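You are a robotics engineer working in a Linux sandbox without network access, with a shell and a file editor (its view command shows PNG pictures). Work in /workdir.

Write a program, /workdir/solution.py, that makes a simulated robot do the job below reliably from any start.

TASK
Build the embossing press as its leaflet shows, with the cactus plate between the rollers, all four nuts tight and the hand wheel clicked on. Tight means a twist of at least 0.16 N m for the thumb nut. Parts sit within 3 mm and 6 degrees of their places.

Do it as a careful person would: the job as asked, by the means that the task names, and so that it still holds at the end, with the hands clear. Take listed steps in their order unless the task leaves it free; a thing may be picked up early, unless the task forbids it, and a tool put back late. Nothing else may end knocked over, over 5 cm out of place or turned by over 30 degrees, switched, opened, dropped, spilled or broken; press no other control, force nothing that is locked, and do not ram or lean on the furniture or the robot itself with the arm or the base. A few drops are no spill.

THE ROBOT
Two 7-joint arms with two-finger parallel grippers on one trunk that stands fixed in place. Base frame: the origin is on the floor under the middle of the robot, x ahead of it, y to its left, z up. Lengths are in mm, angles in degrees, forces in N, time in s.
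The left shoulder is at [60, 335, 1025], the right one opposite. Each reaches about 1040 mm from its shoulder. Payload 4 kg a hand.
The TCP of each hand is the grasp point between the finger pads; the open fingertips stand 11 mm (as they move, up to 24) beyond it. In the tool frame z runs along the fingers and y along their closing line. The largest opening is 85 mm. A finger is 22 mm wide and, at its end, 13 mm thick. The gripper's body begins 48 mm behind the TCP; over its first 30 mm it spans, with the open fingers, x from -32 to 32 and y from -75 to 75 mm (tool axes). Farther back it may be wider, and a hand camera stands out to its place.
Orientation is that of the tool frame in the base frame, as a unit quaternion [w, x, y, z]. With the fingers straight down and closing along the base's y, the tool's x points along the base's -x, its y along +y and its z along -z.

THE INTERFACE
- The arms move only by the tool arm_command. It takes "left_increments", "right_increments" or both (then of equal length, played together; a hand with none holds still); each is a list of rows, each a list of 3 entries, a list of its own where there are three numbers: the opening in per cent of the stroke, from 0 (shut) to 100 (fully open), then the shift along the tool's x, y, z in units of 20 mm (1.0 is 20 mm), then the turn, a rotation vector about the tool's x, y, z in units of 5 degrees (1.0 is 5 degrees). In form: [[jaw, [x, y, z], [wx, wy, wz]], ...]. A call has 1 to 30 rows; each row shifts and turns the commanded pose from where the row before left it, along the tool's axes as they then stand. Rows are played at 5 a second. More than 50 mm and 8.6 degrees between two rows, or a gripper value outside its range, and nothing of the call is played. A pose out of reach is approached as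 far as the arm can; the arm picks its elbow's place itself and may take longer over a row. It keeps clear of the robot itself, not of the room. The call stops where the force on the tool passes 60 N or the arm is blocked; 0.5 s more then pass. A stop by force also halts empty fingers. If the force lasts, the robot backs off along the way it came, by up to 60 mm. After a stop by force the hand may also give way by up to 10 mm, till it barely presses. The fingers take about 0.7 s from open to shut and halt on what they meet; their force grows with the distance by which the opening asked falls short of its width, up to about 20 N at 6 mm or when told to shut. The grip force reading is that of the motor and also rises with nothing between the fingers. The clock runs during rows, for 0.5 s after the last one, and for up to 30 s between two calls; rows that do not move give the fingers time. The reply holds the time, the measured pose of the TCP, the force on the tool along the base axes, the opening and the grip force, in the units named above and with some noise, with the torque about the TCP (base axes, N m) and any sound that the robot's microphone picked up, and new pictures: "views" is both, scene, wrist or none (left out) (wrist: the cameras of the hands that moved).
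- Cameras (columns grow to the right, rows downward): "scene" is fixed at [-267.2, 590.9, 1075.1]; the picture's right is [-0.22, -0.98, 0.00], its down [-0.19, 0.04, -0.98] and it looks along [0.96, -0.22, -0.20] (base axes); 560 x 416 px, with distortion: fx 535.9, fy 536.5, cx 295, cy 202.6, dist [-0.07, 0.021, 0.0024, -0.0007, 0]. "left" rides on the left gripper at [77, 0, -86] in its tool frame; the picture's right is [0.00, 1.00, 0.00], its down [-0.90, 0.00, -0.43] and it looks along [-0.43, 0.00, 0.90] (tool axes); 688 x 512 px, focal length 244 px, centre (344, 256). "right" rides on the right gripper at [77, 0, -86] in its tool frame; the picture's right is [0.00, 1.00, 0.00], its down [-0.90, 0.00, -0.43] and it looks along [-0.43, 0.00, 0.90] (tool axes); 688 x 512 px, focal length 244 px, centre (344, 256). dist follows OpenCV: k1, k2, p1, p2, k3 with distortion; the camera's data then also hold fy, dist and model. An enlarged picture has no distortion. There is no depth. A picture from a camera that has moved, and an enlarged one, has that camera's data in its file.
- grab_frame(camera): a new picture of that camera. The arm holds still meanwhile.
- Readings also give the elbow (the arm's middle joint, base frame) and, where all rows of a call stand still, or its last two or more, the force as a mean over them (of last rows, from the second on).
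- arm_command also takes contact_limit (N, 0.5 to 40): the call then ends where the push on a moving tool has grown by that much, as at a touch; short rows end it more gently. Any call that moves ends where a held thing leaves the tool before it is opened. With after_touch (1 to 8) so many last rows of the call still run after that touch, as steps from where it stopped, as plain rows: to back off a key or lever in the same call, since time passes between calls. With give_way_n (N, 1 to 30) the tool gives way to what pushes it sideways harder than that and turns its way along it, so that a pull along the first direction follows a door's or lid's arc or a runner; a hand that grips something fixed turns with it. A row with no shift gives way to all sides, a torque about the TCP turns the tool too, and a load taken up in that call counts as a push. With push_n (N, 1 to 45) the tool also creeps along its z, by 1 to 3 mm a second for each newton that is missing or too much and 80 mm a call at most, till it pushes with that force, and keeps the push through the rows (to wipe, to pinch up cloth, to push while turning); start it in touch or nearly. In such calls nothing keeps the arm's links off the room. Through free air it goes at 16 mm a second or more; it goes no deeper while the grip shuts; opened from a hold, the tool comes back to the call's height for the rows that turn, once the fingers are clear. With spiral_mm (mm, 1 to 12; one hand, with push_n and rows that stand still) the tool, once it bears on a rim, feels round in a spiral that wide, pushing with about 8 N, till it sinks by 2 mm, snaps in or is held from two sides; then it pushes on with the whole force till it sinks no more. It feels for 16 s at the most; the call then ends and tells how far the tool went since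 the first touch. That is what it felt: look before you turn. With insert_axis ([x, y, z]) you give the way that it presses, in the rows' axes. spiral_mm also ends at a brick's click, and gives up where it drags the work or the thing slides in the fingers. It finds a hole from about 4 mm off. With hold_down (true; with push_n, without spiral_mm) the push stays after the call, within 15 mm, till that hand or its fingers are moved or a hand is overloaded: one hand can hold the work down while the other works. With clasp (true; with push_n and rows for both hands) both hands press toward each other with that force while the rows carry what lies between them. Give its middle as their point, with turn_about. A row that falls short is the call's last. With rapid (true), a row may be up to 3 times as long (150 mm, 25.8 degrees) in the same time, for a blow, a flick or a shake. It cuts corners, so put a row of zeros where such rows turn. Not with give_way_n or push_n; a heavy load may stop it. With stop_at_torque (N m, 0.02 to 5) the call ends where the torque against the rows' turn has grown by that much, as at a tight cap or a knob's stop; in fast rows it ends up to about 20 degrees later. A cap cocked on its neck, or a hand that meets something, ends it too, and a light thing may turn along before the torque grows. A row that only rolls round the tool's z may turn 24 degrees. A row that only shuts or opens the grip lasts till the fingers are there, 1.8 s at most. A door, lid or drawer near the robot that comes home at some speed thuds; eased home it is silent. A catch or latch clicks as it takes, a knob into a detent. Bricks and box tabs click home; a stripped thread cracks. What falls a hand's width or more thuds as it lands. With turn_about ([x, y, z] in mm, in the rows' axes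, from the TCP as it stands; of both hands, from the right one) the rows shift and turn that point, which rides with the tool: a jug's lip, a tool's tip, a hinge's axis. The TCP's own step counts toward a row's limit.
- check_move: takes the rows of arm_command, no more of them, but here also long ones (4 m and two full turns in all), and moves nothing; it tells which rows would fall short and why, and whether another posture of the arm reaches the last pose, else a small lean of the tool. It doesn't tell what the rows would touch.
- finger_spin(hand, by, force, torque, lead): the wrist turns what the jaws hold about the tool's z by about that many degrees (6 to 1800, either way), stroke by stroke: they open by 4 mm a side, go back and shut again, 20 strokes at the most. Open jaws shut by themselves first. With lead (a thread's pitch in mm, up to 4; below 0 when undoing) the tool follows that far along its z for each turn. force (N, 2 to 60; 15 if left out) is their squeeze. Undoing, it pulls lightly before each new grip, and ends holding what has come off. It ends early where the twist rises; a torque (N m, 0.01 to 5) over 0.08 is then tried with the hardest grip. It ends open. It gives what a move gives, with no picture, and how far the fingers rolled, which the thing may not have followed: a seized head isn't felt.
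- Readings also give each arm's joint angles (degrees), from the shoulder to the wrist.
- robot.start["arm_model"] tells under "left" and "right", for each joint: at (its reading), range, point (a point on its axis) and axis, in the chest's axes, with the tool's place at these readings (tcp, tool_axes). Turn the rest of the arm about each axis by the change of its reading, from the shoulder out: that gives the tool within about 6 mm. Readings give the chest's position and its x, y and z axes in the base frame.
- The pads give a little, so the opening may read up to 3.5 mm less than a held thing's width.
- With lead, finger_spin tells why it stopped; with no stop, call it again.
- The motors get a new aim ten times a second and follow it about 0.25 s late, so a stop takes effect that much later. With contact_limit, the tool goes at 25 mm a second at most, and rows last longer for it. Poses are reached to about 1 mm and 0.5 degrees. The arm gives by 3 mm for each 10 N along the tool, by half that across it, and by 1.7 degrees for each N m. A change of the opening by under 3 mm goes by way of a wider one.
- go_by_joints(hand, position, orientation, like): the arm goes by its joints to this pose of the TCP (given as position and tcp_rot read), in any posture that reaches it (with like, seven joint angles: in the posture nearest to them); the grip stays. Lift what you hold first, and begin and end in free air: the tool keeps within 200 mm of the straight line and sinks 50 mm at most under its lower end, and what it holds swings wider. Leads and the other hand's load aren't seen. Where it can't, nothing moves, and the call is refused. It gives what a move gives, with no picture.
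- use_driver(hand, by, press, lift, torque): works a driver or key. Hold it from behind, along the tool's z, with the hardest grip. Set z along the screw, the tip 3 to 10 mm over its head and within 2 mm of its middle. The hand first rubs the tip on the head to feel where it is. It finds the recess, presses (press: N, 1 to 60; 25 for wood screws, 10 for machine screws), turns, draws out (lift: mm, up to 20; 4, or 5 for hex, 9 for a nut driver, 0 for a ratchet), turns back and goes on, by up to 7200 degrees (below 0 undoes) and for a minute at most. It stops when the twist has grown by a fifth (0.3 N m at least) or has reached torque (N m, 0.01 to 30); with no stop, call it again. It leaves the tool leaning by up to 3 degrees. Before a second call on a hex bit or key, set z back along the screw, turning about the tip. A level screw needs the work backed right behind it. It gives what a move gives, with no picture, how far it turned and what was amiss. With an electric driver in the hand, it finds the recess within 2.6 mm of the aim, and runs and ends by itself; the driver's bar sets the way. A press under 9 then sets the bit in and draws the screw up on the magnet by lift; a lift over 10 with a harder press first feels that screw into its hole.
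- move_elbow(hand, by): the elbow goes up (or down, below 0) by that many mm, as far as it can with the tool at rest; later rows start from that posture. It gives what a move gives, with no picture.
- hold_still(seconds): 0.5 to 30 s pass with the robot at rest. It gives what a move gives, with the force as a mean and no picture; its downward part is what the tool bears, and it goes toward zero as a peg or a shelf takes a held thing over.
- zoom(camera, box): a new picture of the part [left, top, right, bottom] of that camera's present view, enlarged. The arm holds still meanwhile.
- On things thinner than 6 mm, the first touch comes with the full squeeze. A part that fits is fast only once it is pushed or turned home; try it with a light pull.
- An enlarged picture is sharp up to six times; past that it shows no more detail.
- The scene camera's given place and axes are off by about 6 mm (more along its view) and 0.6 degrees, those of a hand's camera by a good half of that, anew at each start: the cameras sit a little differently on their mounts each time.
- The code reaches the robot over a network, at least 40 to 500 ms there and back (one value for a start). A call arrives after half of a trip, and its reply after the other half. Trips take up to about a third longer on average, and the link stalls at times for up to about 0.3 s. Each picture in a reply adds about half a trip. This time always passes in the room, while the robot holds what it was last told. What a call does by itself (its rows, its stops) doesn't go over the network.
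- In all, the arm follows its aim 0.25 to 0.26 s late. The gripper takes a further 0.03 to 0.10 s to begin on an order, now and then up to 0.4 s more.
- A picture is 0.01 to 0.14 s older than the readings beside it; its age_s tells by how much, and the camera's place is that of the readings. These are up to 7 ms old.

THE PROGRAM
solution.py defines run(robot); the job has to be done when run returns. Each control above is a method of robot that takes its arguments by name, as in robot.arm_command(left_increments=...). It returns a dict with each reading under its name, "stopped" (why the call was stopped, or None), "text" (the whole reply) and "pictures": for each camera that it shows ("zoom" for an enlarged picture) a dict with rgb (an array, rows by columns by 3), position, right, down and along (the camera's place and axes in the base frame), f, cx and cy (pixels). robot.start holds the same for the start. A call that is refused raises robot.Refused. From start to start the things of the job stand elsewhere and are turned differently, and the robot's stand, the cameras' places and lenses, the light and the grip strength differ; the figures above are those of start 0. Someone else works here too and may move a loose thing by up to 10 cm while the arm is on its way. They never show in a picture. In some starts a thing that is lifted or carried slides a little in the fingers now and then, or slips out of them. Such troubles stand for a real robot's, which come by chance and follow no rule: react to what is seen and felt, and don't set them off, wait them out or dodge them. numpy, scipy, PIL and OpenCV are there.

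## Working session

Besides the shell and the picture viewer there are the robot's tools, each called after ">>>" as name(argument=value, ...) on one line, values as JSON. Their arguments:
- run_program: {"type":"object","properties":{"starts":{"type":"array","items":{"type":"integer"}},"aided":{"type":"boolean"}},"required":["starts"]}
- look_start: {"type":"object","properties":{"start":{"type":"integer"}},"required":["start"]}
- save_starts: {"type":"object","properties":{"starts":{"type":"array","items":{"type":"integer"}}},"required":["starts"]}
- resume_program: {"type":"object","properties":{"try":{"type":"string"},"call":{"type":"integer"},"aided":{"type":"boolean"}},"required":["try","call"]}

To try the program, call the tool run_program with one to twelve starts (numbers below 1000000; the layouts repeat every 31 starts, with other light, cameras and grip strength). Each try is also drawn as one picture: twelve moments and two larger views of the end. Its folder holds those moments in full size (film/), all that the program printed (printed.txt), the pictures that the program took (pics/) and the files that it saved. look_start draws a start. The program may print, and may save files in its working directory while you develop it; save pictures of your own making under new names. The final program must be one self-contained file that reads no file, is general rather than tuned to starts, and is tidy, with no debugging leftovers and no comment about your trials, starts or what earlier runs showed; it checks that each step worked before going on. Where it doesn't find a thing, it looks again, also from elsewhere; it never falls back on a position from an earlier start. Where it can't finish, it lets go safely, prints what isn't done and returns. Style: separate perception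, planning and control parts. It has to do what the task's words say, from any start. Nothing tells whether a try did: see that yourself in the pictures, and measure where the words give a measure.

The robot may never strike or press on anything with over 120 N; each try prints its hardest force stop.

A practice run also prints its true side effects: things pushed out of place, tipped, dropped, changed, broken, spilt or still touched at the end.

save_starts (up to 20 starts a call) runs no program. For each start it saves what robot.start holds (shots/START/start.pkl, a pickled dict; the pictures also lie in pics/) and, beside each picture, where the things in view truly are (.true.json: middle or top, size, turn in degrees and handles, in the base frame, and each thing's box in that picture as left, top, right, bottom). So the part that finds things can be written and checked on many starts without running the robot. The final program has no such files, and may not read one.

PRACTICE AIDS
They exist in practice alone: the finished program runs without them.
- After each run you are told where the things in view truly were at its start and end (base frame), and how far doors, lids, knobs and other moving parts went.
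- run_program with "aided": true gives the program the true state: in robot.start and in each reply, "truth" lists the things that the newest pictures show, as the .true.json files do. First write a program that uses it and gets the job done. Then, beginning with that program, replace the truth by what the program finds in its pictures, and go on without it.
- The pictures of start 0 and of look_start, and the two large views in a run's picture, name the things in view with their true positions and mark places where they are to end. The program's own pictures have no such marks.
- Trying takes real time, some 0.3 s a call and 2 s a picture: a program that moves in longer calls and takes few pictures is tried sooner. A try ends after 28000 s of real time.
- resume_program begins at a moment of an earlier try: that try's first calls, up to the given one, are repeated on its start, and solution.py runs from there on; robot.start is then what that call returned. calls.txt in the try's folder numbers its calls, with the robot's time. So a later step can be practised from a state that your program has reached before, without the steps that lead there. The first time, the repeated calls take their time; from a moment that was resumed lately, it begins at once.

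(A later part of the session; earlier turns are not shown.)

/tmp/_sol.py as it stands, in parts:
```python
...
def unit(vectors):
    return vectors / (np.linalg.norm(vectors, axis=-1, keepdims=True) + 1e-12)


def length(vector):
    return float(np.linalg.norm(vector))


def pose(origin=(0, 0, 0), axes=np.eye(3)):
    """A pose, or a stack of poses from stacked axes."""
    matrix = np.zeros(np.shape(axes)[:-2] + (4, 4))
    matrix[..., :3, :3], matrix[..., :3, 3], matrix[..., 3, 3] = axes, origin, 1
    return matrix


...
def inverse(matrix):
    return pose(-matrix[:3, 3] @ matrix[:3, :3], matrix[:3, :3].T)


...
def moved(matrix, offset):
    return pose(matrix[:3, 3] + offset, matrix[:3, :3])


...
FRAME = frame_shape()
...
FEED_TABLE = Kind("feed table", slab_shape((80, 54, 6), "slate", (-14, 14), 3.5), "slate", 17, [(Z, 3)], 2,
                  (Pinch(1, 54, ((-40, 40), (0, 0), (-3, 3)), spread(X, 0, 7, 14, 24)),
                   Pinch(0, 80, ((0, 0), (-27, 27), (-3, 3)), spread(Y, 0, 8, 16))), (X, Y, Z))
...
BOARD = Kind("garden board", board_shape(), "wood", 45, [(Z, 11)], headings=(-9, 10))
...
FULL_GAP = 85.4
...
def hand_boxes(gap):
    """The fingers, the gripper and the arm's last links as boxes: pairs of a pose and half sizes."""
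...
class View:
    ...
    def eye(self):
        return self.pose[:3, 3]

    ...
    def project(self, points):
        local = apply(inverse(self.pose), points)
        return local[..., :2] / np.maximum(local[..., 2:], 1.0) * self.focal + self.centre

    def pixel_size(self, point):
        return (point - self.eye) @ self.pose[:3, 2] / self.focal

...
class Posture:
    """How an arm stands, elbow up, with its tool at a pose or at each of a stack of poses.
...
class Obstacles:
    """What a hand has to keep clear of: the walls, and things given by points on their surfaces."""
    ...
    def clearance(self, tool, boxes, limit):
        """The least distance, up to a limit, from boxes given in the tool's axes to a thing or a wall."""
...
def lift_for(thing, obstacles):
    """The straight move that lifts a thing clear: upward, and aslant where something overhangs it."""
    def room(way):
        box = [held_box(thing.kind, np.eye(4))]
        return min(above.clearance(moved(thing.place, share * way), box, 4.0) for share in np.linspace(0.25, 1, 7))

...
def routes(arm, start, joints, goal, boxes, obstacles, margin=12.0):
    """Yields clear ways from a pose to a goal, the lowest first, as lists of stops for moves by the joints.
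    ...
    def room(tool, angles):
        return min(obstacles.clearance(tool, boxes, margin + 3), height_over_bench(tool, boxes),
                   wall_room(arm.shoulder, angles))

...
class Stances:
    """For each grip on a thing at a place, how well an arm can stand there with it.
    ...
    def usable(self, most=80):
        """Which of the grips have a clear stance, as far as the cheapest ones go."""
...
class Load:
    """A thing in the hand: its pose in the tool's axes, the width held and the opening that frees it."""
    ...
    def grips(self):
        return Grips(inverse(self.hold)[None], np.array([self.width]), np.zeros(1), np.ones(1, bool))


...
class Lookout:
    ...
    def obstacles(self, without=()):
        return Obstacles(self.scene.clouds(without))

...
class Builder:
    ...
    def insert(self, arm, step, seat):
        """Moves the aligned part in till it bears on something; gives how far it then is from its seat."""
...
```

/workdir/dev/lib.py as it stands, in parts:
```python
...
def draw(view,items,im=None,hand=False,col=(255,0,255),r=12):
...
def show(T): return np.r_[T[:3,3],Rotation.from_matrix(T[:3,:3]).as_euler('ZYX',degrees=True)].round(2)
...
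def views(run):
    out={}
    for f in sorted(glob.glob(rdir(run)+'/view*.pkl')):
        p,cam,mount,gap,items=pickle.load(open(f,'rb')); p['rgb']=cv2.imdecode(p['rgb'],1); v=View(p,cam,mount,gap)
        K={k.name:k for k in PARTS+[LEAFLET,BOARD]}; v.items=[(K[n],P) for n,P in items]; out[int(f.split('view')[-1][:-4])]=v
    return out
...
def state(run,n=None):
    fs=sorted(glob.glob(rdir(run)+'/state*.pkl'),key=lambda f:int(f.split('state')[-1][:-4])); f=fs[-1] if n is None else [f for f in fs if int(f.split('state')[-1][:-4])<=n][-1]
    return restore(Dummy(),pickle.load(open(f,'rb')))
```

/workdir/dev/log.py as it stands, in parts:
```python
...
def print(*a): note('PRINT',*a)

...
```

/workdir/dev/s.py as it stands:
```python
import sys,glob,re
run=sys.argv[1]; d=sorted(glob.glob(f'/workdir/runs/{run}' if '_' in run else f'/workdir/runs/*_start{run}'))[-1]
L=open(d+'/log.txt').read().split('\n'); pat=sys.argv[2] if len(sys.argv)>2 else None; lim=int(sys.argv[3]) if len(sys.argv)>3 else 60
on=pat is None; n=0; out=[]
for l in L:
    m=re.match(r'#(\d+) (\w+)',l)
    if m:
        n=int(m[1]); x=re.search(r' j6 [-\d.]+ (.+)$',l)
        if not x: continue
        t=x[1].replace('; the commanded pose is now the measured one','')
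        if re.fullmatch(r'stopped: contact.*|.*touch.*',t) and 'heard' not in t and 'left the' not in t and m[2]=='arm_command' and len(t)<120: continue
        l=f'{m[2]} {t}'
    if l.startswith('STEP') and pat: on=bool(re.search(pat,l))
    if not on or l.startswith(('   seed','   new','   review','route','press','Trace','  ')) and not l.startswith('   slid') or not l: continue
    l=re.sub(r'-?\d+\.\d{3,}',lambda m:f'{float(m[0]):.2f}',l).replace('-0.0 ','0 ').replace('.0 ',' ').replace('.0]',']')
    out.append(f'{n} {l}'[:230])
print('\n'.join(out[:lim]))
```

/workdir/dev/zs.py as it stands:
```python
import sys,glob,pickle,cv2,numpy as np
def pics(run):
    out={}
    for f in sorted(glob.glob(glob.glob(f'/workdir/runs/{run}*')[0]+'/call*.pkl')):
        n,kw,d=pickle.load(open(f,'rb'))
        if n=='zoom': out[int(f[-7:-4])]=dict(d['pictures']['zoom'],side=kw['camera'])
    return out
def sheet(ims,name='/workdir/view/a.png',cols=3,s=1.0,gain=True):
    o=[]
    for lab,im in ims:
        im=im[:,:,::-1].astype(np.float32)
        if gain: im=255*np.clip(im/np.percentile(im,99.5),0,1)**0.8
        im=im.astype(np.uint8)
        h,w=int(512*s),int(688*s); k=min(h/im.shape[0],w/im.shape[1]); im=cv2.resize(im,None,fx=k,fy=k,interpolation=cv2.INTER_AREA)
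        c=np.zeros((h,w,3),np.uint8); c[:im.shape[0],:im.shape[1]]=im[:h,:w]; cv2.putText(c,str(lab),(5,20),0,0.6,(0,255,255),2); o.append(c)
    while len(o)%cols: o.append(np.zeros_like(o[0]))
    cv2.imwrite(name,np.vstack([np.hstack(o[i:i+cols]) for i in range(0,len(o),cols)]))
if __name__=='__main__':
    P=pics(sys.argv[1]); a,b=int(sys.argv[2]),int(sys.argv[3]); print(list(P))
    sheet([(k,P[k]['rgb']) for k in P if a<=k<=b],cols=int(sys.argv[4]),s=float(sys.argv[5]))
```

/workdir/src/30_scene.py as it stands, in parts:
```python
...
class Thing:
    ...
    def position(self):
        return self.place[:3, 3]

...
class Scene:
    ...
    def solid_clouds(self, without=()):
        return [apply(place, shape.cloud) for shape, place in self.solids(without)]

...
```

>>> run_program(starts=[11,18,23,2,5])

```text
start 11: the program ran to its end; ended at 419 s after 177 calls; force stops 0; side effects: none; picture: runs/017_start11/film.png
truly, at the start (base frame, mm): brass bearing block middle [564.0, 299.0, 756.0], turned 95.0 degrees; brass bearing block middle [624.0, 213.0, 756.0], turned -88.0 degrees; brass bearing block middle [759.0, 189.0, 756.0], turned 28.0 degrees; brass bearing block middle [684.0, 204.0, 756.0], turned -153.0 degrees; steel roller middle [431.0, 485.0, 761.0], turned -56.0 degrees; black roller middle [402.0, 545.0, 761.0], turned -56.0 degrees; cactus embossing plate middle [653.0, 454.0, 759.0], turned -49.0 degrees; feed table middle [525.0, 744.0, 743.0], turned -14.0 degrees; yellow cap bar middle [926.0, 278.0, 745.0], turned 137.0 degrees; feed table middle [755.0, 337.0, 759.0], turned -49.0 degrees; yellow cap bar middle [542.0, 800.0, 745.0], turned -20.0 degrees; thumb nut middle [430.0, 715.0, 747.0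], turned 51.0 degrees; thumb nut middle [472.0, 628.0, 747.0], turned 38.0 degrees; thumb nut middle [476.0, 763.0, 747.0], turned 39.0 degrees; thumb nut middle [484.0, 694.0, 747.0], turned 30.0 degrees; red hand wheel middle [835.0, 211.0, 771.0], turned -47.0 degrees
truly, at the end (base frame, mm): brass bearing block middle [619.0, 406.0, 766.0], turned 135.0 degrees; brass bearing block middle [563.0, 350.0, 766.0], turned -45.0 degrees; brass bearing block middle [562.0, 350.0, 799.0], turned -45.0 degrees; brass bearing block middle [619.0, 406.0, 799.0], turned 135.0 degrees; steel roller middle [584.0, 371.0, 777.0], turned -45.0 degrees; black roller middle [402.0, 545.0, 761.0], turned -56.0 degrees; cactus embossing plate middle [653.0, 453.0, 759.0], turned -49.0 degrees; feed table middle [560.0, 621.0, 757.0], turned -45.0 degrees; yellow cap bar middle [926.0, 278.0, 745.0], turned 137.0 degrees; feed table middle [755.0, 337.0, 759.0], turned -48.0 degrees; yellow cap bar middle [542.0, 800.0, 745.0], turned -20.0 degrees; thumb nut middle [430.0, 715.0, 747.0], turned 51.0 degrees; thumb nut middle [472.0, 628.0, 747.0], turned 38.0 degrees; thumb nut middle [476.0, 763.0, 747.0], turned 39.0 degrees; thumb nut middle [484.0, 694.0, 747.0], turned 30.0 degrees; red hand wheel middle [835.0, 211.0, 771.0], turned -47.0 degrees
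, in build
    self.work()
    ~~~~~~~~~^^
  File "solution.py", line 2122, in work
    raise Trouble(step.name)
<run_path>.Trouble: right feed table

start 18: the program ran to its end; ended at 659 s after 294 calls; force stops 0; side effects: none; picture: runs/017_start18/film.png
truly, at the start (base frame, mm): brass bearing block middle [741.0, 130.0, 756.0], turned -102.0 degrees; brass bearing block middle [597.0, 251.0, 756.0], turned 29.0 degrees; brass bearing block middle [555.0, 294.0, 756.0], turned -80.0 degrees; brass bearing block middle [698.0, 243.0, 756.0], turned 33.0 degrees; steel roller middle [457.0, 514.0, 761.0], turned -39.0 degrees; black roller middle [412.0, 563.0, 761.0], turned -39.0 degrees; cactus embossing plate middle [672.0, 459.0, 759.0], turned -45.0 degrees; feed table middle [478.0, 371.0, 749.0], turned -76.0 degrees; yellow cap bar middle [726.0, 190.0, 745.0], turned -142.0 degrees; feed table middle [781.0, 350.0, 759.0], turned -45.0 degrees; yellow cap bar middle [351.0, 589.0, 745.0], turned 45.0 degrees; thumb nut middle [495.0, 612.0, 747.0], turned 54.0 degrees; thumb nut middle [451.0, 692.0, 747.0], turned 119.0 degrees; thumb nut middle [612.0, 770.0, 747.0], turned -124.0 degrees; thumb nut middle [525.0, 722.0, 747.0], turned -63.0 degrees; red hand wheel middle [855.0, 203.0, 771.0], turned -80.0 degrees
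truly, at the end (base frame, mm): brass bearing block middle [562.0, 350.0, 799.0], turned -45.0 degrees; brass bearing block middle [562.0, 349.0, 766.0], turned -45.0 degrees; brass bearing block middle [619.0, 407.0, 766.0], turned -45.0 degrees; brass bearing block middle [619.0, 406.0, 799.0], turned -45.0 degrees; steel roller middle [584.0, 372.0, 777.0], turned -45.0 degrees; black roller middle [591.0, 378.0, 809.0], turned -45.0 degrees; cactus embossing plate middle [591.0, 379.0, 793.0], turned -45.0 degrees; feed table middle [631.0, 337.0, 787.0], turned 135.0 degrees; yellow cap bar middle [726.0, 190.0, 745.0], turned -142.0 degrees; feed table middle [550.0, 419.0, 787.0], turned -44.0 degrees; yellow cap bar middle [351.0, 589.0, 745.0], turned 45.0 degrees; thumb nut middle [495.0, 612.0, 747.0], turned 54.0 degrees; thumb nut middle [451.0, 692.0, 747.0], turned 119.0 degrees; thumb nut middle [612.0, 770.0, 747.0], turned -124.0 degrees; thumb nut middle [525.0, 722.0, 747.0], turned -63.0 degrees; red hand wheel middle [855.0, 203.0, 771.0], turned -80.0 degrees
2105, in build
    self.work()
    ~~~~~~~~~^^
  File "solution.py", line 2122, in work
    raise Trouble(step.name)
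<run_path>.Trouble: back cap bar

start 23: the program ran to its end; ended at 314 s after 164 calls; force stops 0; side effects: ep table0 is still touched; picture: runs/017_start23/film.png
truly, at the start (base frame, mm): brass bearing block middle [531.0, 308.0, 756.0], turned -156.0 degrees; brass bearing block middle [814.0, 217.0, 756.0], turned 149.0 degrees; brass bearing block middle [877.0, 210.0, 756.0], turned 39.0 degrees; brass bearing block middle [725.0, 128.0, 756.0], turned 175.0 degrees; steel roller middle [428.0, 483.0, 761.0], turned -50.0 degrees; black roller middle [393.0, 540.0, 761.0], turned -50.0 degrees; cactus embossing plate middle [599.0, 480.0, 759.0], turned -46.0 degrees; feed table middle [486.0, 376.0, 750.0], turned -171.0 degrees; yellow cap bar middle [673.0, 226.0, 745.0], turned -45.0 degrees; feed table middle [701.0, 256.0, 749.0], turned -127.0 degrees; yellow cap bar middle [555.0, 802.0, 745.0], turned 50.0 degrees; thumb nut middle [576.0, 752.0, 747.0], turned 40.0 degrees; thumb nut middle [587.0, 635.0, 747.0], turned -87.0 degrees; thumb nut middle [618.0, 779.0, 747.0], turned 28.0 degrees; thumb nut middle [665.0, 713.0, 747.0], turned 36.0 degrees; red hand wheel middle [792.0, 313.0, 771.0], turned -35.0 degrees
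truly, at the end (base frame, mm): brass bearing block middle [619.0, 406.0, 766.0], turned 135.0 degrees; brass bearing block middle [618.0, 406.0, 799.0], turned 135.0 degrees; brass bearing block middle [562.0, 349.0, 799.0], turned 135.0 degrees; brass bearing block middle [562.0, 349.0, 766.0], turned 135.0 degrees; steel roller middle [583.0, 371.0, 777.0], turned -45.0 degrees; black roller middle [393.0, 540.0, 761.0], turned -50.0 degrees; cactus embossing plate middle [599.0, 480.0, 759.0], turned -46.0 degrees; feed table middle [482.0, 381.0, 780.0], turned -171.0 degrees; yellow cap bar middle [673.0, 226.0, 745.0], turned -45.0 degrees; feed table middle [701.0, 256.0, 749.0], turned -127.0 degrees; yellow cap bar middle [555.0, 802.0, 745.0], turned 50.0 degrees; thumb nut middle [576.0, 752.0, 747.0], turned 40.0 degrees; thumb nut middle [587.0, 635.0, 747.0], turned -87.0 degrees; thumb nut middle [618.0, 779.0, 747.0], turned 28.0 degrees; thumb nut middle [665.0, 713.0, 747.0], turned 36.0 degrees; red hand wheel middle [792.0, 313.0, 771.0], turned -35.0 degrees
, in build
    self.work()
    ~~~~~~~~~^^
  File "solution.py", line 2122, in work
    raise Trouble(step.name)
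<run_path>.Trouble: right feed table

start 2: the program ran to its end; ended at 445 s after 168 calls; force stops 0; side effects: none; picture: runs/017_start2/film.png
truly, at the start (base frame, mm): brass bearing block middle [584.0, -446.0, 756.0], turned -171.0 degrees; brass bearing block middle [587.0, -288.0, 756.0], turned -115.0 degrees; brass bearing block middle [576.0, -223.0, 756.0], turned -27.0 degrees; brass bearing block middle [824.0, -444.0, 756.0], turned 160.0 degrees; steel roller middle [583.0, 94.0, 761.0], turned -76.0 degrees; black roller middle [576.0, 160.0, 761.0], turned -76.0 degrees; cactus embossing plate middle [750.0, -100.0, 759.0], turned -90.0 degrees; feed table middle [909.0, 178.0, 743.0], turned -116.0 degrees; yellow cap bar middle [672.0, -269.0, 751.0], turned 172.0 degrees; feed table middle [686.0, -284.0, 743.0], turned -77.0 degrees; yellow cap bar middle [547.0, -82.0, 745.0], turned 137.0 degrees; thumb nut middle [682.0, 207.0, 747.0], turned 5.0 degrees; thumb nut middle [756.0, 133.0, 747.0], turned -21.0 degrees; thumb nut middle [751.0, 224.0, 747.0], turned -4.0 degrees; thumb nut middle [692.0, 99.0, 747.0], turned 12.0 degrees; red hand wheel middle [667.0, -429.0, 771.0], turned -117.0 degrees
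truly, at the end (base frame, mm): brass bearing block middle [675.0, -100.0, 799.0], turned -90.0 degrees; brass bearing block middle [675.0, -100.0, 766.0], turned -90.0 degrees; brass bearing block middle [595.0, -100.0, 766.0], turned 90.0 degrees; brass bearing block middle [824.0, -444.0, 756.0], turned 160.0 degrees; steel roller middle [626.0, -99.0, 777.0], turned -90.0 degrees; black roller middle [576.0, 160.0, 761.0], turned -76.0 degrees; cactus embossing plate middle [750.0, -100.0, 759.0], turned -90.0 degrees; feed table middle [909.0, 178.0, 743.0], turned -116.0 degrees; yellow cap bar middle [672.0, -269.0, 751.0], turned 172.0 degrees; feed table middle [686.0, -284.0, 743.0], turned -77.0 degrees; yellow cap bar middle [547.0, -82.0, 745.0], turned 137.0 degrees; thumb nut middle [682.0, 207.0, 747.0], turned 5.0 degrees; thumb nut middle [756.0, 133.0, 747.0], turned -21.0 degrees; thumb nut middle [751.0, 224.0, 747.0], turned -4.0 degrees; thumb nut middle [692.0, 99.0, 747.0], turned 12.0 degrees; red hand wheel middle [667.0, -429.0, 771.0], turned -117.0 degrees
 in build
    self.work()
    ~~~~~~~~~^^
  File "solution.py", line 2122, in work
    raise Trouble(step.name)
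<run_path>.Trouble: upper front block

start 5: the program ran to its end; ended at 545 s after 202 calls; force stops 0; side effects: none; picture: runs/017_start5/film.png
truly, at the start (base frame, mm): brass bearing block middle [289.0, -633.0, 756.0], turned 51.0 degrees; brass bearing block middle [346.0, -788.0, 756.0], turned 116.0 degrees; brass bearing block middle [221.0, -571.0, 756.0], turned 6.0 degrees; brass bearing block middle [398.0, -582.0, 756.0], turned -173.0 degrees; steel roller middle [552.0, -287.0, 761.0], turned -138.0 degrees; black roller middle [608.0, -250.0, 761.0], turned -138.0 degrees; cactus embossing plate middle [525.0, -534.0, 759.0], turned -136.0 degrees; feed table middle [410.0, -362.0, 743.0], turned -129.0 degrees; yellow cap bar middle [190.0, -656.0, 745.0], turned -73.0 degrees; feed table middle [407.0, -764.0, 743.0], turned 136.0 degrees; yellow cap bar middle [555.0, -428.0, 745.0], turned -136.0 degrees; thumb nut middle [665.0, -360.0, 747.0], turned -47.0 degrees; thumb nut middle [700.0, -311.0, 747.0], turned -25.0 degrees; thumb nut middle [813.0, -390.0, 747.0], turned -41.0 degrees; thumb nut middle [758.0, -326.0, 747.0], turned 106.0 degrees; red hand wheel middle [323.0, -709.0, 771.0], turned -143.0 degrees
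truly, at the end (base frame, mm): brass bearing block middle [421.0, -421.0, 766.0], turned 45.0 degrees; brass bearing block middle [421.0, -421.0, 799.0], turned -135.0 degrees; brass bearing block middle [477.0, -478.0, 766.0], turned 45.0 degrees; brass bearing block middle [478.0, -477.0, 799.0], turned -135.0 degrees; steel roller middle [443.0, -443.0, 777.0], turned -135.0 degrees; black roller middle [608.0, -250.0, 761.0], turned -138.0 degrees; cactus embossing plate middle [525.0, -534.0, 759.0], turned -136.0 degrees; feed table middle [416.0, -371.0, 743.0], turned -135.0 degrees; yellow cap bar middle [190.0, -656.0, 745.0], turned -73.0 degrees; feed table middle [407.0, -764.0, 743.0], turned 136.0 degrees; yellow cap bar middle [555.0, -428.0, 745.0], turned -136.0 degrees; thumb nut middle [665.0, -360.0, 747.0], turned -47.0 degrees; thumb nut middle [700.0, -311.0, 747.0], turned -25.0 degrees; thumb nut middle [813.0, -390.0, 747.0], turned -41.0 degrees; thumb nut middle [758.0, -326.0, 747.0], turned 106.0 degrees; red hand wheel middle [323.0, -709.0, 771.0], turned -143.0 degrees
, in build
    self.work()
    ~~~~~~~~~^^
  File "solution.py", line 2122, in work
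    raise Trouble(step.name)
<run_path>.Trouble: right feed table
```

```bash
cd /workdir; f(){ python3 dev/s.py "$@" | grep -v "stopped in row.*changed by\|STATE" | cut -c1-150 | awk '!s[substr($0,5)]++' | head -$3; echo; }; f 11 'right feed' 16; f 18 'back cap' 6; f 23 'right feed' 9; f 2 'upper front' 5; f 5 'right feed' 16
```

```text
134 STEP right feed table
139 inspected [-307.7 210.1 3.2 -148.3 -0.4 0.2] 0.88
139 TRANSFER left [0 0 -18.7 0 0 0] [-307.6 210.2 21.9 -148.3 -0.4 -179.8] [58 0 64.7 0 0 180] [14.  0. 30.] 63 70 10.83
141 hover [-308.3 208.7 4.4 -148.5 -0.3 0] 0.92 119 (1.96, 0.38)
146 in hand [0.1 -0.4 -0.2 0 0.2 -0.5] 0.93 107
148 go_by_joints stopped (left hand): the held thing left the tool
148 PRINT right feed table: the left arm was stopped on its way
155 inspected [-196.4 149.9 17.9 179.9 0.6 -32.5] 0.84
155 PRINT right feed table: the feed table can't be taken hold of
159 inspected [-195.6 149.2 17.7 -179.9 0.1 -31.7] 0.90
164 inspected [-195.3 148.6 17.4 179.8 0 -31.3] 0.82

263 STEP back cap bar
267 inspected [-319.5 -21.1 5.3 -89.9 0 -0] 0.95
267 PRINT back cap bar: the cap bar can't be taken hold of
274 inspected [-318.8 -20.5 5.2 -90.1 0 -0.3] 0.94

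153 STEP right feed table
157 inspected [-71.7 -76.4 10.2 -125.4 6.2 -4.9] 0.95
157 TRANSFER left [11.7 0 -17.6 180 -7.5 0] [-78.3 -88.2 26.3 55.2 1.2 -175.1] [69.7 0 63.6 -180 7.5 -180] [-7.  0. 30.] 70 70 17.34
159 hover [-72.5 -75.9 10.3 -125.7 6 -4.9] 0.91 103 (0.93, 0.34)
164 in hand [-1.7 0.1 -0.3 0.3 -0.1 0.2] 0.93 97
164 PRINT right feed table: the left arm finds no clear way
164 PRINT right feed table: there is no place to lay the feed table

125 STEP upper front block
131 inspected [344.4 189.5 16.1 -109.8 0.1 0.1] 0.92
131 PRINT upper front block: the bearing block can't be taken hold of

166 STEP right feed table
170 inspected [-33.7 -89.1 3.1 -173.9 -0.3 -0.1] 0.92
170 STAGING right [-30.1 0 -22.9 180 -15 0] [-63.5 -92.4 26.1 -173.9 14.7 179.9] [203 30.1 25.9 90 15 180] [-14.   0.  30.] 63 70 94.96
172 hover [-32.5 -90.2 3.3 -173.5 -0.7 -0.1] 0.95 129 (1.63, 0.58)
175 PRINT right feed table: the fingers didn't close on the feed table
182 inspected [-31.9 -79.2 3 -179.6 0 0.1] 0.91
182 PRINT right feed table: the feed table can't be taken hold of
190 inspected [-31.7 -78.7 3.1 -179.8 -0.2 0] 0.90
```

```bash
cd /workdir; cat > dev/why.py <<'E'
import sys; sys.path.insert(0,'/workdir/dev')
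from lib import *
import collections
def why(b,th,n=3,width=None):
    sc=b.scene; ob=b.lookout.obstacles([th]); lift=lift_for(th,Obstacles(sc.solid_clouds([th]))); print(th.kind.name,show(th.place),'lift',lift)
    named=[('frame',FRAME.cloud),('wood',np.vstack([sc.cells[sc.wood]+h*Z for h in (3,11)]))]+[(t.kind.name,t.cloud) for t in sc.things+sc.seated if t is not th]
    for a in b.arms:
        t=time.time(); s=Stances(a,th.kind,th.place,ob,lift); u=s.usable(); ok=np.isfinite(s.least)
        print(' ',a.side,{float(w):(int((ok&(s.grips.widths==w)).sum()),int((u&(s.grips.widths==w)).sum())) for w in set(s.grips.widths)},round(time.time()-t,1))
        for w in set(s.grips.widths):
            for g in np.argsort(s.least+s.grips.costs+1e9*(s.grips.widths!=w))[:n]:
                if ok[g] and s.grips.widths[g]==w:
                    tool=s.places[s.costs[g].argmin()]@s.grips.tools[g]; o=min(w+9,FULL_GAP)
                    c={k:round(c,1) for k,pts in named+[('wall',np.zeros((0,3)))] if (c:=Obstacles([pts]).clearance(tool,hand_boxes(o),3))<1}
                    print('   ',w,show(tool).round(),round(s.least[g]+s.grips.costs[g]),round(s.room(tool,w,o,5),1),'wall' if 'wall' in c else c)
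def pick(b,x,y): return min(b.scene.things,key=lambda t:length(t.position[:2]-(x,y)))
if __name__=='__main__':
    for a in sys.argv[1:]:
        r,x,y=a.split(','); b=state(r); why(b,pick(b,float(x),float(y)),2)
E
python3 dev/why.py 11,-196,149 18,-319,-21 5,-32,-79 2>&1 | sed 's/np.float64//g'
```

```text
feed table [-195.48  149.11   17.37 -179.73    0.14  -31.53] lift [ 0.  0. 30.]
  left {80.0: (620, 80), 54.0: (0, 0)} 4.0
    80 [-195.  149.   21.   90.   -2.  180.] 16 -13.9 {'leaflet': -13.9}
    80 [-195.  149.   20.   90.   -2.  180.] 16 -13.9 {'leaflet': -13.9}
  right {80.0: (0, 0), 54.0: (0, 0)} 0.0
cap bar [-319.47  -21.19    5.29  -90.02   -0.21   -0.03] lift [ 0.  0. 30.]
  left {16.0: (338, 0), 10.0: (0, 0)} 1.7
    16 [-319.  -18.   27.   90.    8. -180.] 7 -12.5 {'garden board': -12.5}
    16 [-319.  -21.   26.   90.    0. -180.] 7 -6.6 {'garden board': -6.6}
  right {16.0: (2, 0), 10.0: (0, 0)} 0.0
    16 [-319.  -75.   25.   90.  -52. -180.] 84 -2.3 {'garden board': -2.3}
    16 [-319.  -75.   26.   90.  -52. -180.] 87 -1.3 {'garden board': -1.3}
feed table [ -32.11  -79.12    2.99 -179.49   -0.07    0.08] lift [-16.97 -16.97  30.  ]
  right {80.0: (127, 0), 54.0: (240, 0)} 2.2
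    80 [ -32.  -86.   15.   91.    8. -180.] 28 -10.3 {'frame': -10.3, 'bearing block': -4.3}
    80 [ -32.  -77.   16.   91.    8. -180.] 29 -12.2 {'frame': -8.9, 'bearing block': -12.2}
    54 [ -35.  -79.   23. -179.    7. -180.] 10 -8.9 {'frame': -8.9, 'bearing block': -1.4}
    54 [ -28.  -79.   23. -179.    7. -180.] 13 -8.6 {'frame': -8.6, 'bearing block': -2.3}
  left {80.0: (68, 52), 54.0: (0, 0)} 2.5
    80 [ -32.  -83.   17.   90.  -15. -180.] 56 5 {}
    80 [ -32.  -77.   17.   90.  -22. -180.] 57 2.7 {}
```

```bash
cd /workdir; grep -h "^#17[3-5] " runs/017_start5/log.txt | sed 's/{.*}//' | cut -c1-110; cat > /tmp/a.py <<'E'
import sys; sys.path.insert(0,'/workdir/dev')
from why import *
V=views('18'); it=V[max(V)].items; B=[p for k,p in it if k is BOARD][0]; print(show(B))
ids=[i for i in V if abs(V[i].project(B[:3,3]+40*Z)-V[i].size/2).max()<260 and V[i].pixel_size(B[:3,3])>0]; print(ids)
sheet([(i,draw(V[i],[(BOARD.shape,B)],r=24)) for i in ids[:3]],cols=3,s=.75,gain=False)
b=state('23',153); th=pick(b,-72,-76); th.place=pose((-72.5,-75.9,10.3),Rotation.from_euler('ZYX',[-125.7,6,-4.9],degrees=True).as_matrix())
def P(*a): return pose(a[:3],Rotation.from_euler('ZYX',a[3:],degrees=True).as_matrix())
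a=b.arms[0]; hold=inverse(P(11.7,0,-17.6,180,-7.5,0)); a.aim=moved(P(-78.3,-88.2,26.3,55.2,1.2,-175.1),(-7,0,30)); a.gap=54; a.joints=Posture(a.shoulder,a.aim).joints; a.load=Load(FEED_TABLE,hold,54,70); b.scene.things.remove(th)
goal=moved(P(69.7,0,63.6,-180,7.5,-180),15*Z); print(a.joints,Posture(a.shoulder,goal).joints,Posture(a.shoulder,goal).spare); ob=b.lookout.obstacles()
print([ob.clearance(t,a.boxes,20) for t in (a.aim,goal)], next(routes(a,a.aim,a.joints,goal,a.boxes,ob),None))
for h in (25,50,85,130): print(h,Posture(a.shoulder,moved(goal,h*Z)).spare,ob.clearance(moved(goal,h*Z),a.boxes,20))
E
python3 /tmp/a.py
```

```text
#173 arm_command  t=432.3 r1.4 c147 [431.3, -332.7, 797.4] F[-0.5, 0.2, -0.3] T[0.03, 0.03, -0.01] gap 63.0 j7
#174 arm_command  t=434.8 r2.2 c147 [427.7, -338.4, 766.4] F[-0.4, 1.8, 2.8] T[-0.02, -0.06, 0.04] gap 63.0 j7
#175 arm_command  t=436.6 r2.1 c147 [424.2, -334.9, 772.4] F[-5.4, 5.8, 13.9] T[0.23, 0.11, 0.09] gap 0.0 j7 3
[-408.94   -1.07   11.07    0.06    0.09   -0.07]
[19, 115, 125, 192, 274, 290]
[  2.36  35.69   0.   110.78   7.78  35.54 -14.15] [   2.43   45.96    0.     81.64   -7.74   47.49 -127.53] 27.494523452429767
[6.735263118192002, 5.3150729063673126] [array([[  0.57,   0.82,  -0.08, -85.3 ],
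       [  0.82,  -0.57,   0.03, -88.2 ],
       [ -0.02,  -0.09,  -1.  , 141.3 ],
       [  0.  ,   0.  ,   0.  ,   1.  ]]), array([[ -0.99,  -0.  ,   0.13,  69.7 ],
       [ -0.  ,   1.  ,  -0.  ,   0.  ],
       [ -0.13,  -0.  ,  -0.99, 141.3 ],
       [  0.  ,   0.  ,   0.  ,   1.  ]]), array([[-0.99, -0.  ,  0.13, 69.7 ],
       [-0.  ,  1.  , -0.  ,  0.  ],
       [-0.13, -0.  , -0.99, 78.6 ],
       [ 0.  ,  0.  ,  0.  ,  1.  ]])]
25 30.72735407670772 10.452272480183419
50 34.08465785132876 15.767668723671822
85 33.691002667265394 20.0
130 32.85945904991365 20.0
```

View /workdir/view/a.png

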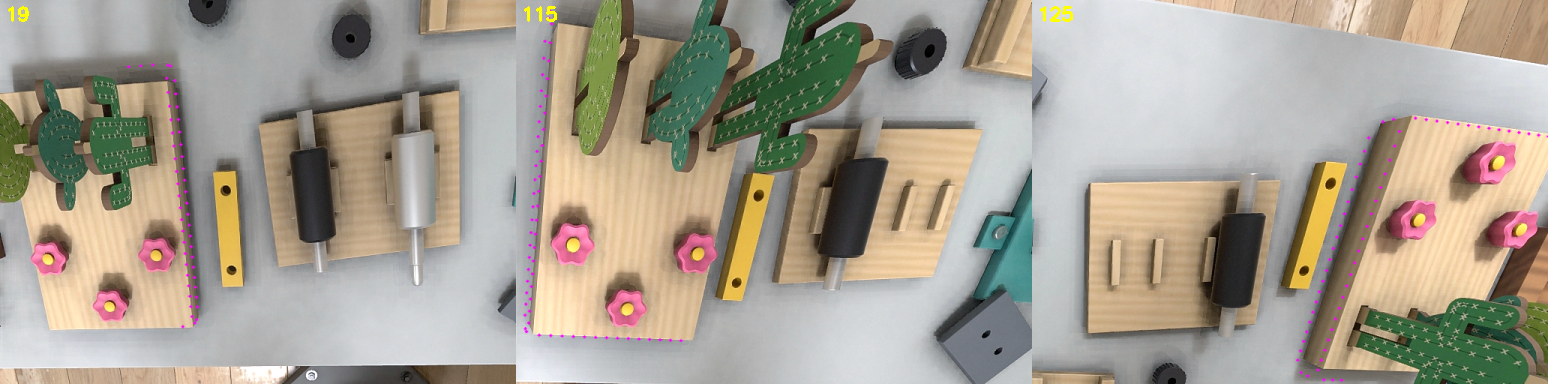

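```bash
cd /workdir; cat > /tmp/a.py <<'E'
import sys; sys.path.insert(0,'/workdir/dev')
from lib import *
V=views('017_start18'); off={19:0,115:516,125:1032}
def tri(d):
    A=np.zeros((3,3)); b=np.zeros(3); rays=[]
    for i,p in d.items():
        v=V[i]; px=(np.array(p,float)-(off[i],0))/.75; r=unit(np.r_[(px-v.centre)/v.focal,1]@v.pose[:3,:3].T); M=np.eye(3)-np.outer(r,r); A+=M; b+=M@v.eye; rays.append((M,v.eye))
    x=np.linalg.solve(A,b); return x.round(0),round(max(length(M@(x-e)) for M,e in rays),1)
for n,d in dict(blossomR={19:(156,254),115:(697,253),125:(1416,220)},blossomF={19:(110,304),115:(627,307),125:(1491,162)},blossomL={19:(48,258),115:(572,244),125:(1519,229)},slot={19:(153,140),115:(714,130),125:(1361,325)},top={19:(88,141),115:(882,45)},armF={19:(112,210),115:(790,172),125:(1490,297)},cornerFR={19:(190,328),115:(695,340),125:(1412,116)},cornerBR={19:(168,80),125:(1322,360)}).items(): print(n,*tri(d))
E
python3 /tmp/a.py
```

```text
blossomR [-367.  -30.   37.] 1.2
blossomF [-407.  -67.   36.] 1.7
blossomL [-447.  -30.   38.] 1.7
slot [-365.   43.   25.] 3.6
top [-366.   48.  125.] 0.6
armF [-368.   10.   96.] 3.0
cornerFR [-349.  -90.   27.] 0.9
cornerBR [-349.   76.   21.] 3.5
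```

```bash
cd /workdir; ls; ls src dev; wc -l src/*; ls runs | tail -30
```

```text
dev
pics
runs
shots
solution.py
src
start0
view
dev:
base.py
build.py
cal12.pkl
ed.py
evalplan.py
evalscene.py
frames.pkl
l.sh
lib.py
log.py
meas.py
resume.py
s.py
sheet.py
v.py
why.py
zs.py

src:
00_geometry.py
10_models.py
20_view.py
30_scene.py
40_planning.py
50_grips.py
60_arm.py
65_lookout.py
70_job.py
   214 src/00_geometry.py
   259 src/10_models.py
   256 src/20_view.py
   429 src/30_scene.py
   188 src/40_planning.py
   229 src/50_grips.py
   137 src/60_arm.py
   158 src/65_lookout.py
   256 src/70_job.py
  2126 total
008_start2
009_start2
010_start2
011_start4
011_start5
012_start0
012_start1
012_start11
012_start17
012_start18
012_start23
012_start28
012_start29
012_start3
012_start30
012_start4
012_start8
013_start28
014_start11
014_start18
015_start18
016_start0
016_start11
016_start18
016_start23
017_start11
017_start18
017_start2
017_start23
017_start5
```

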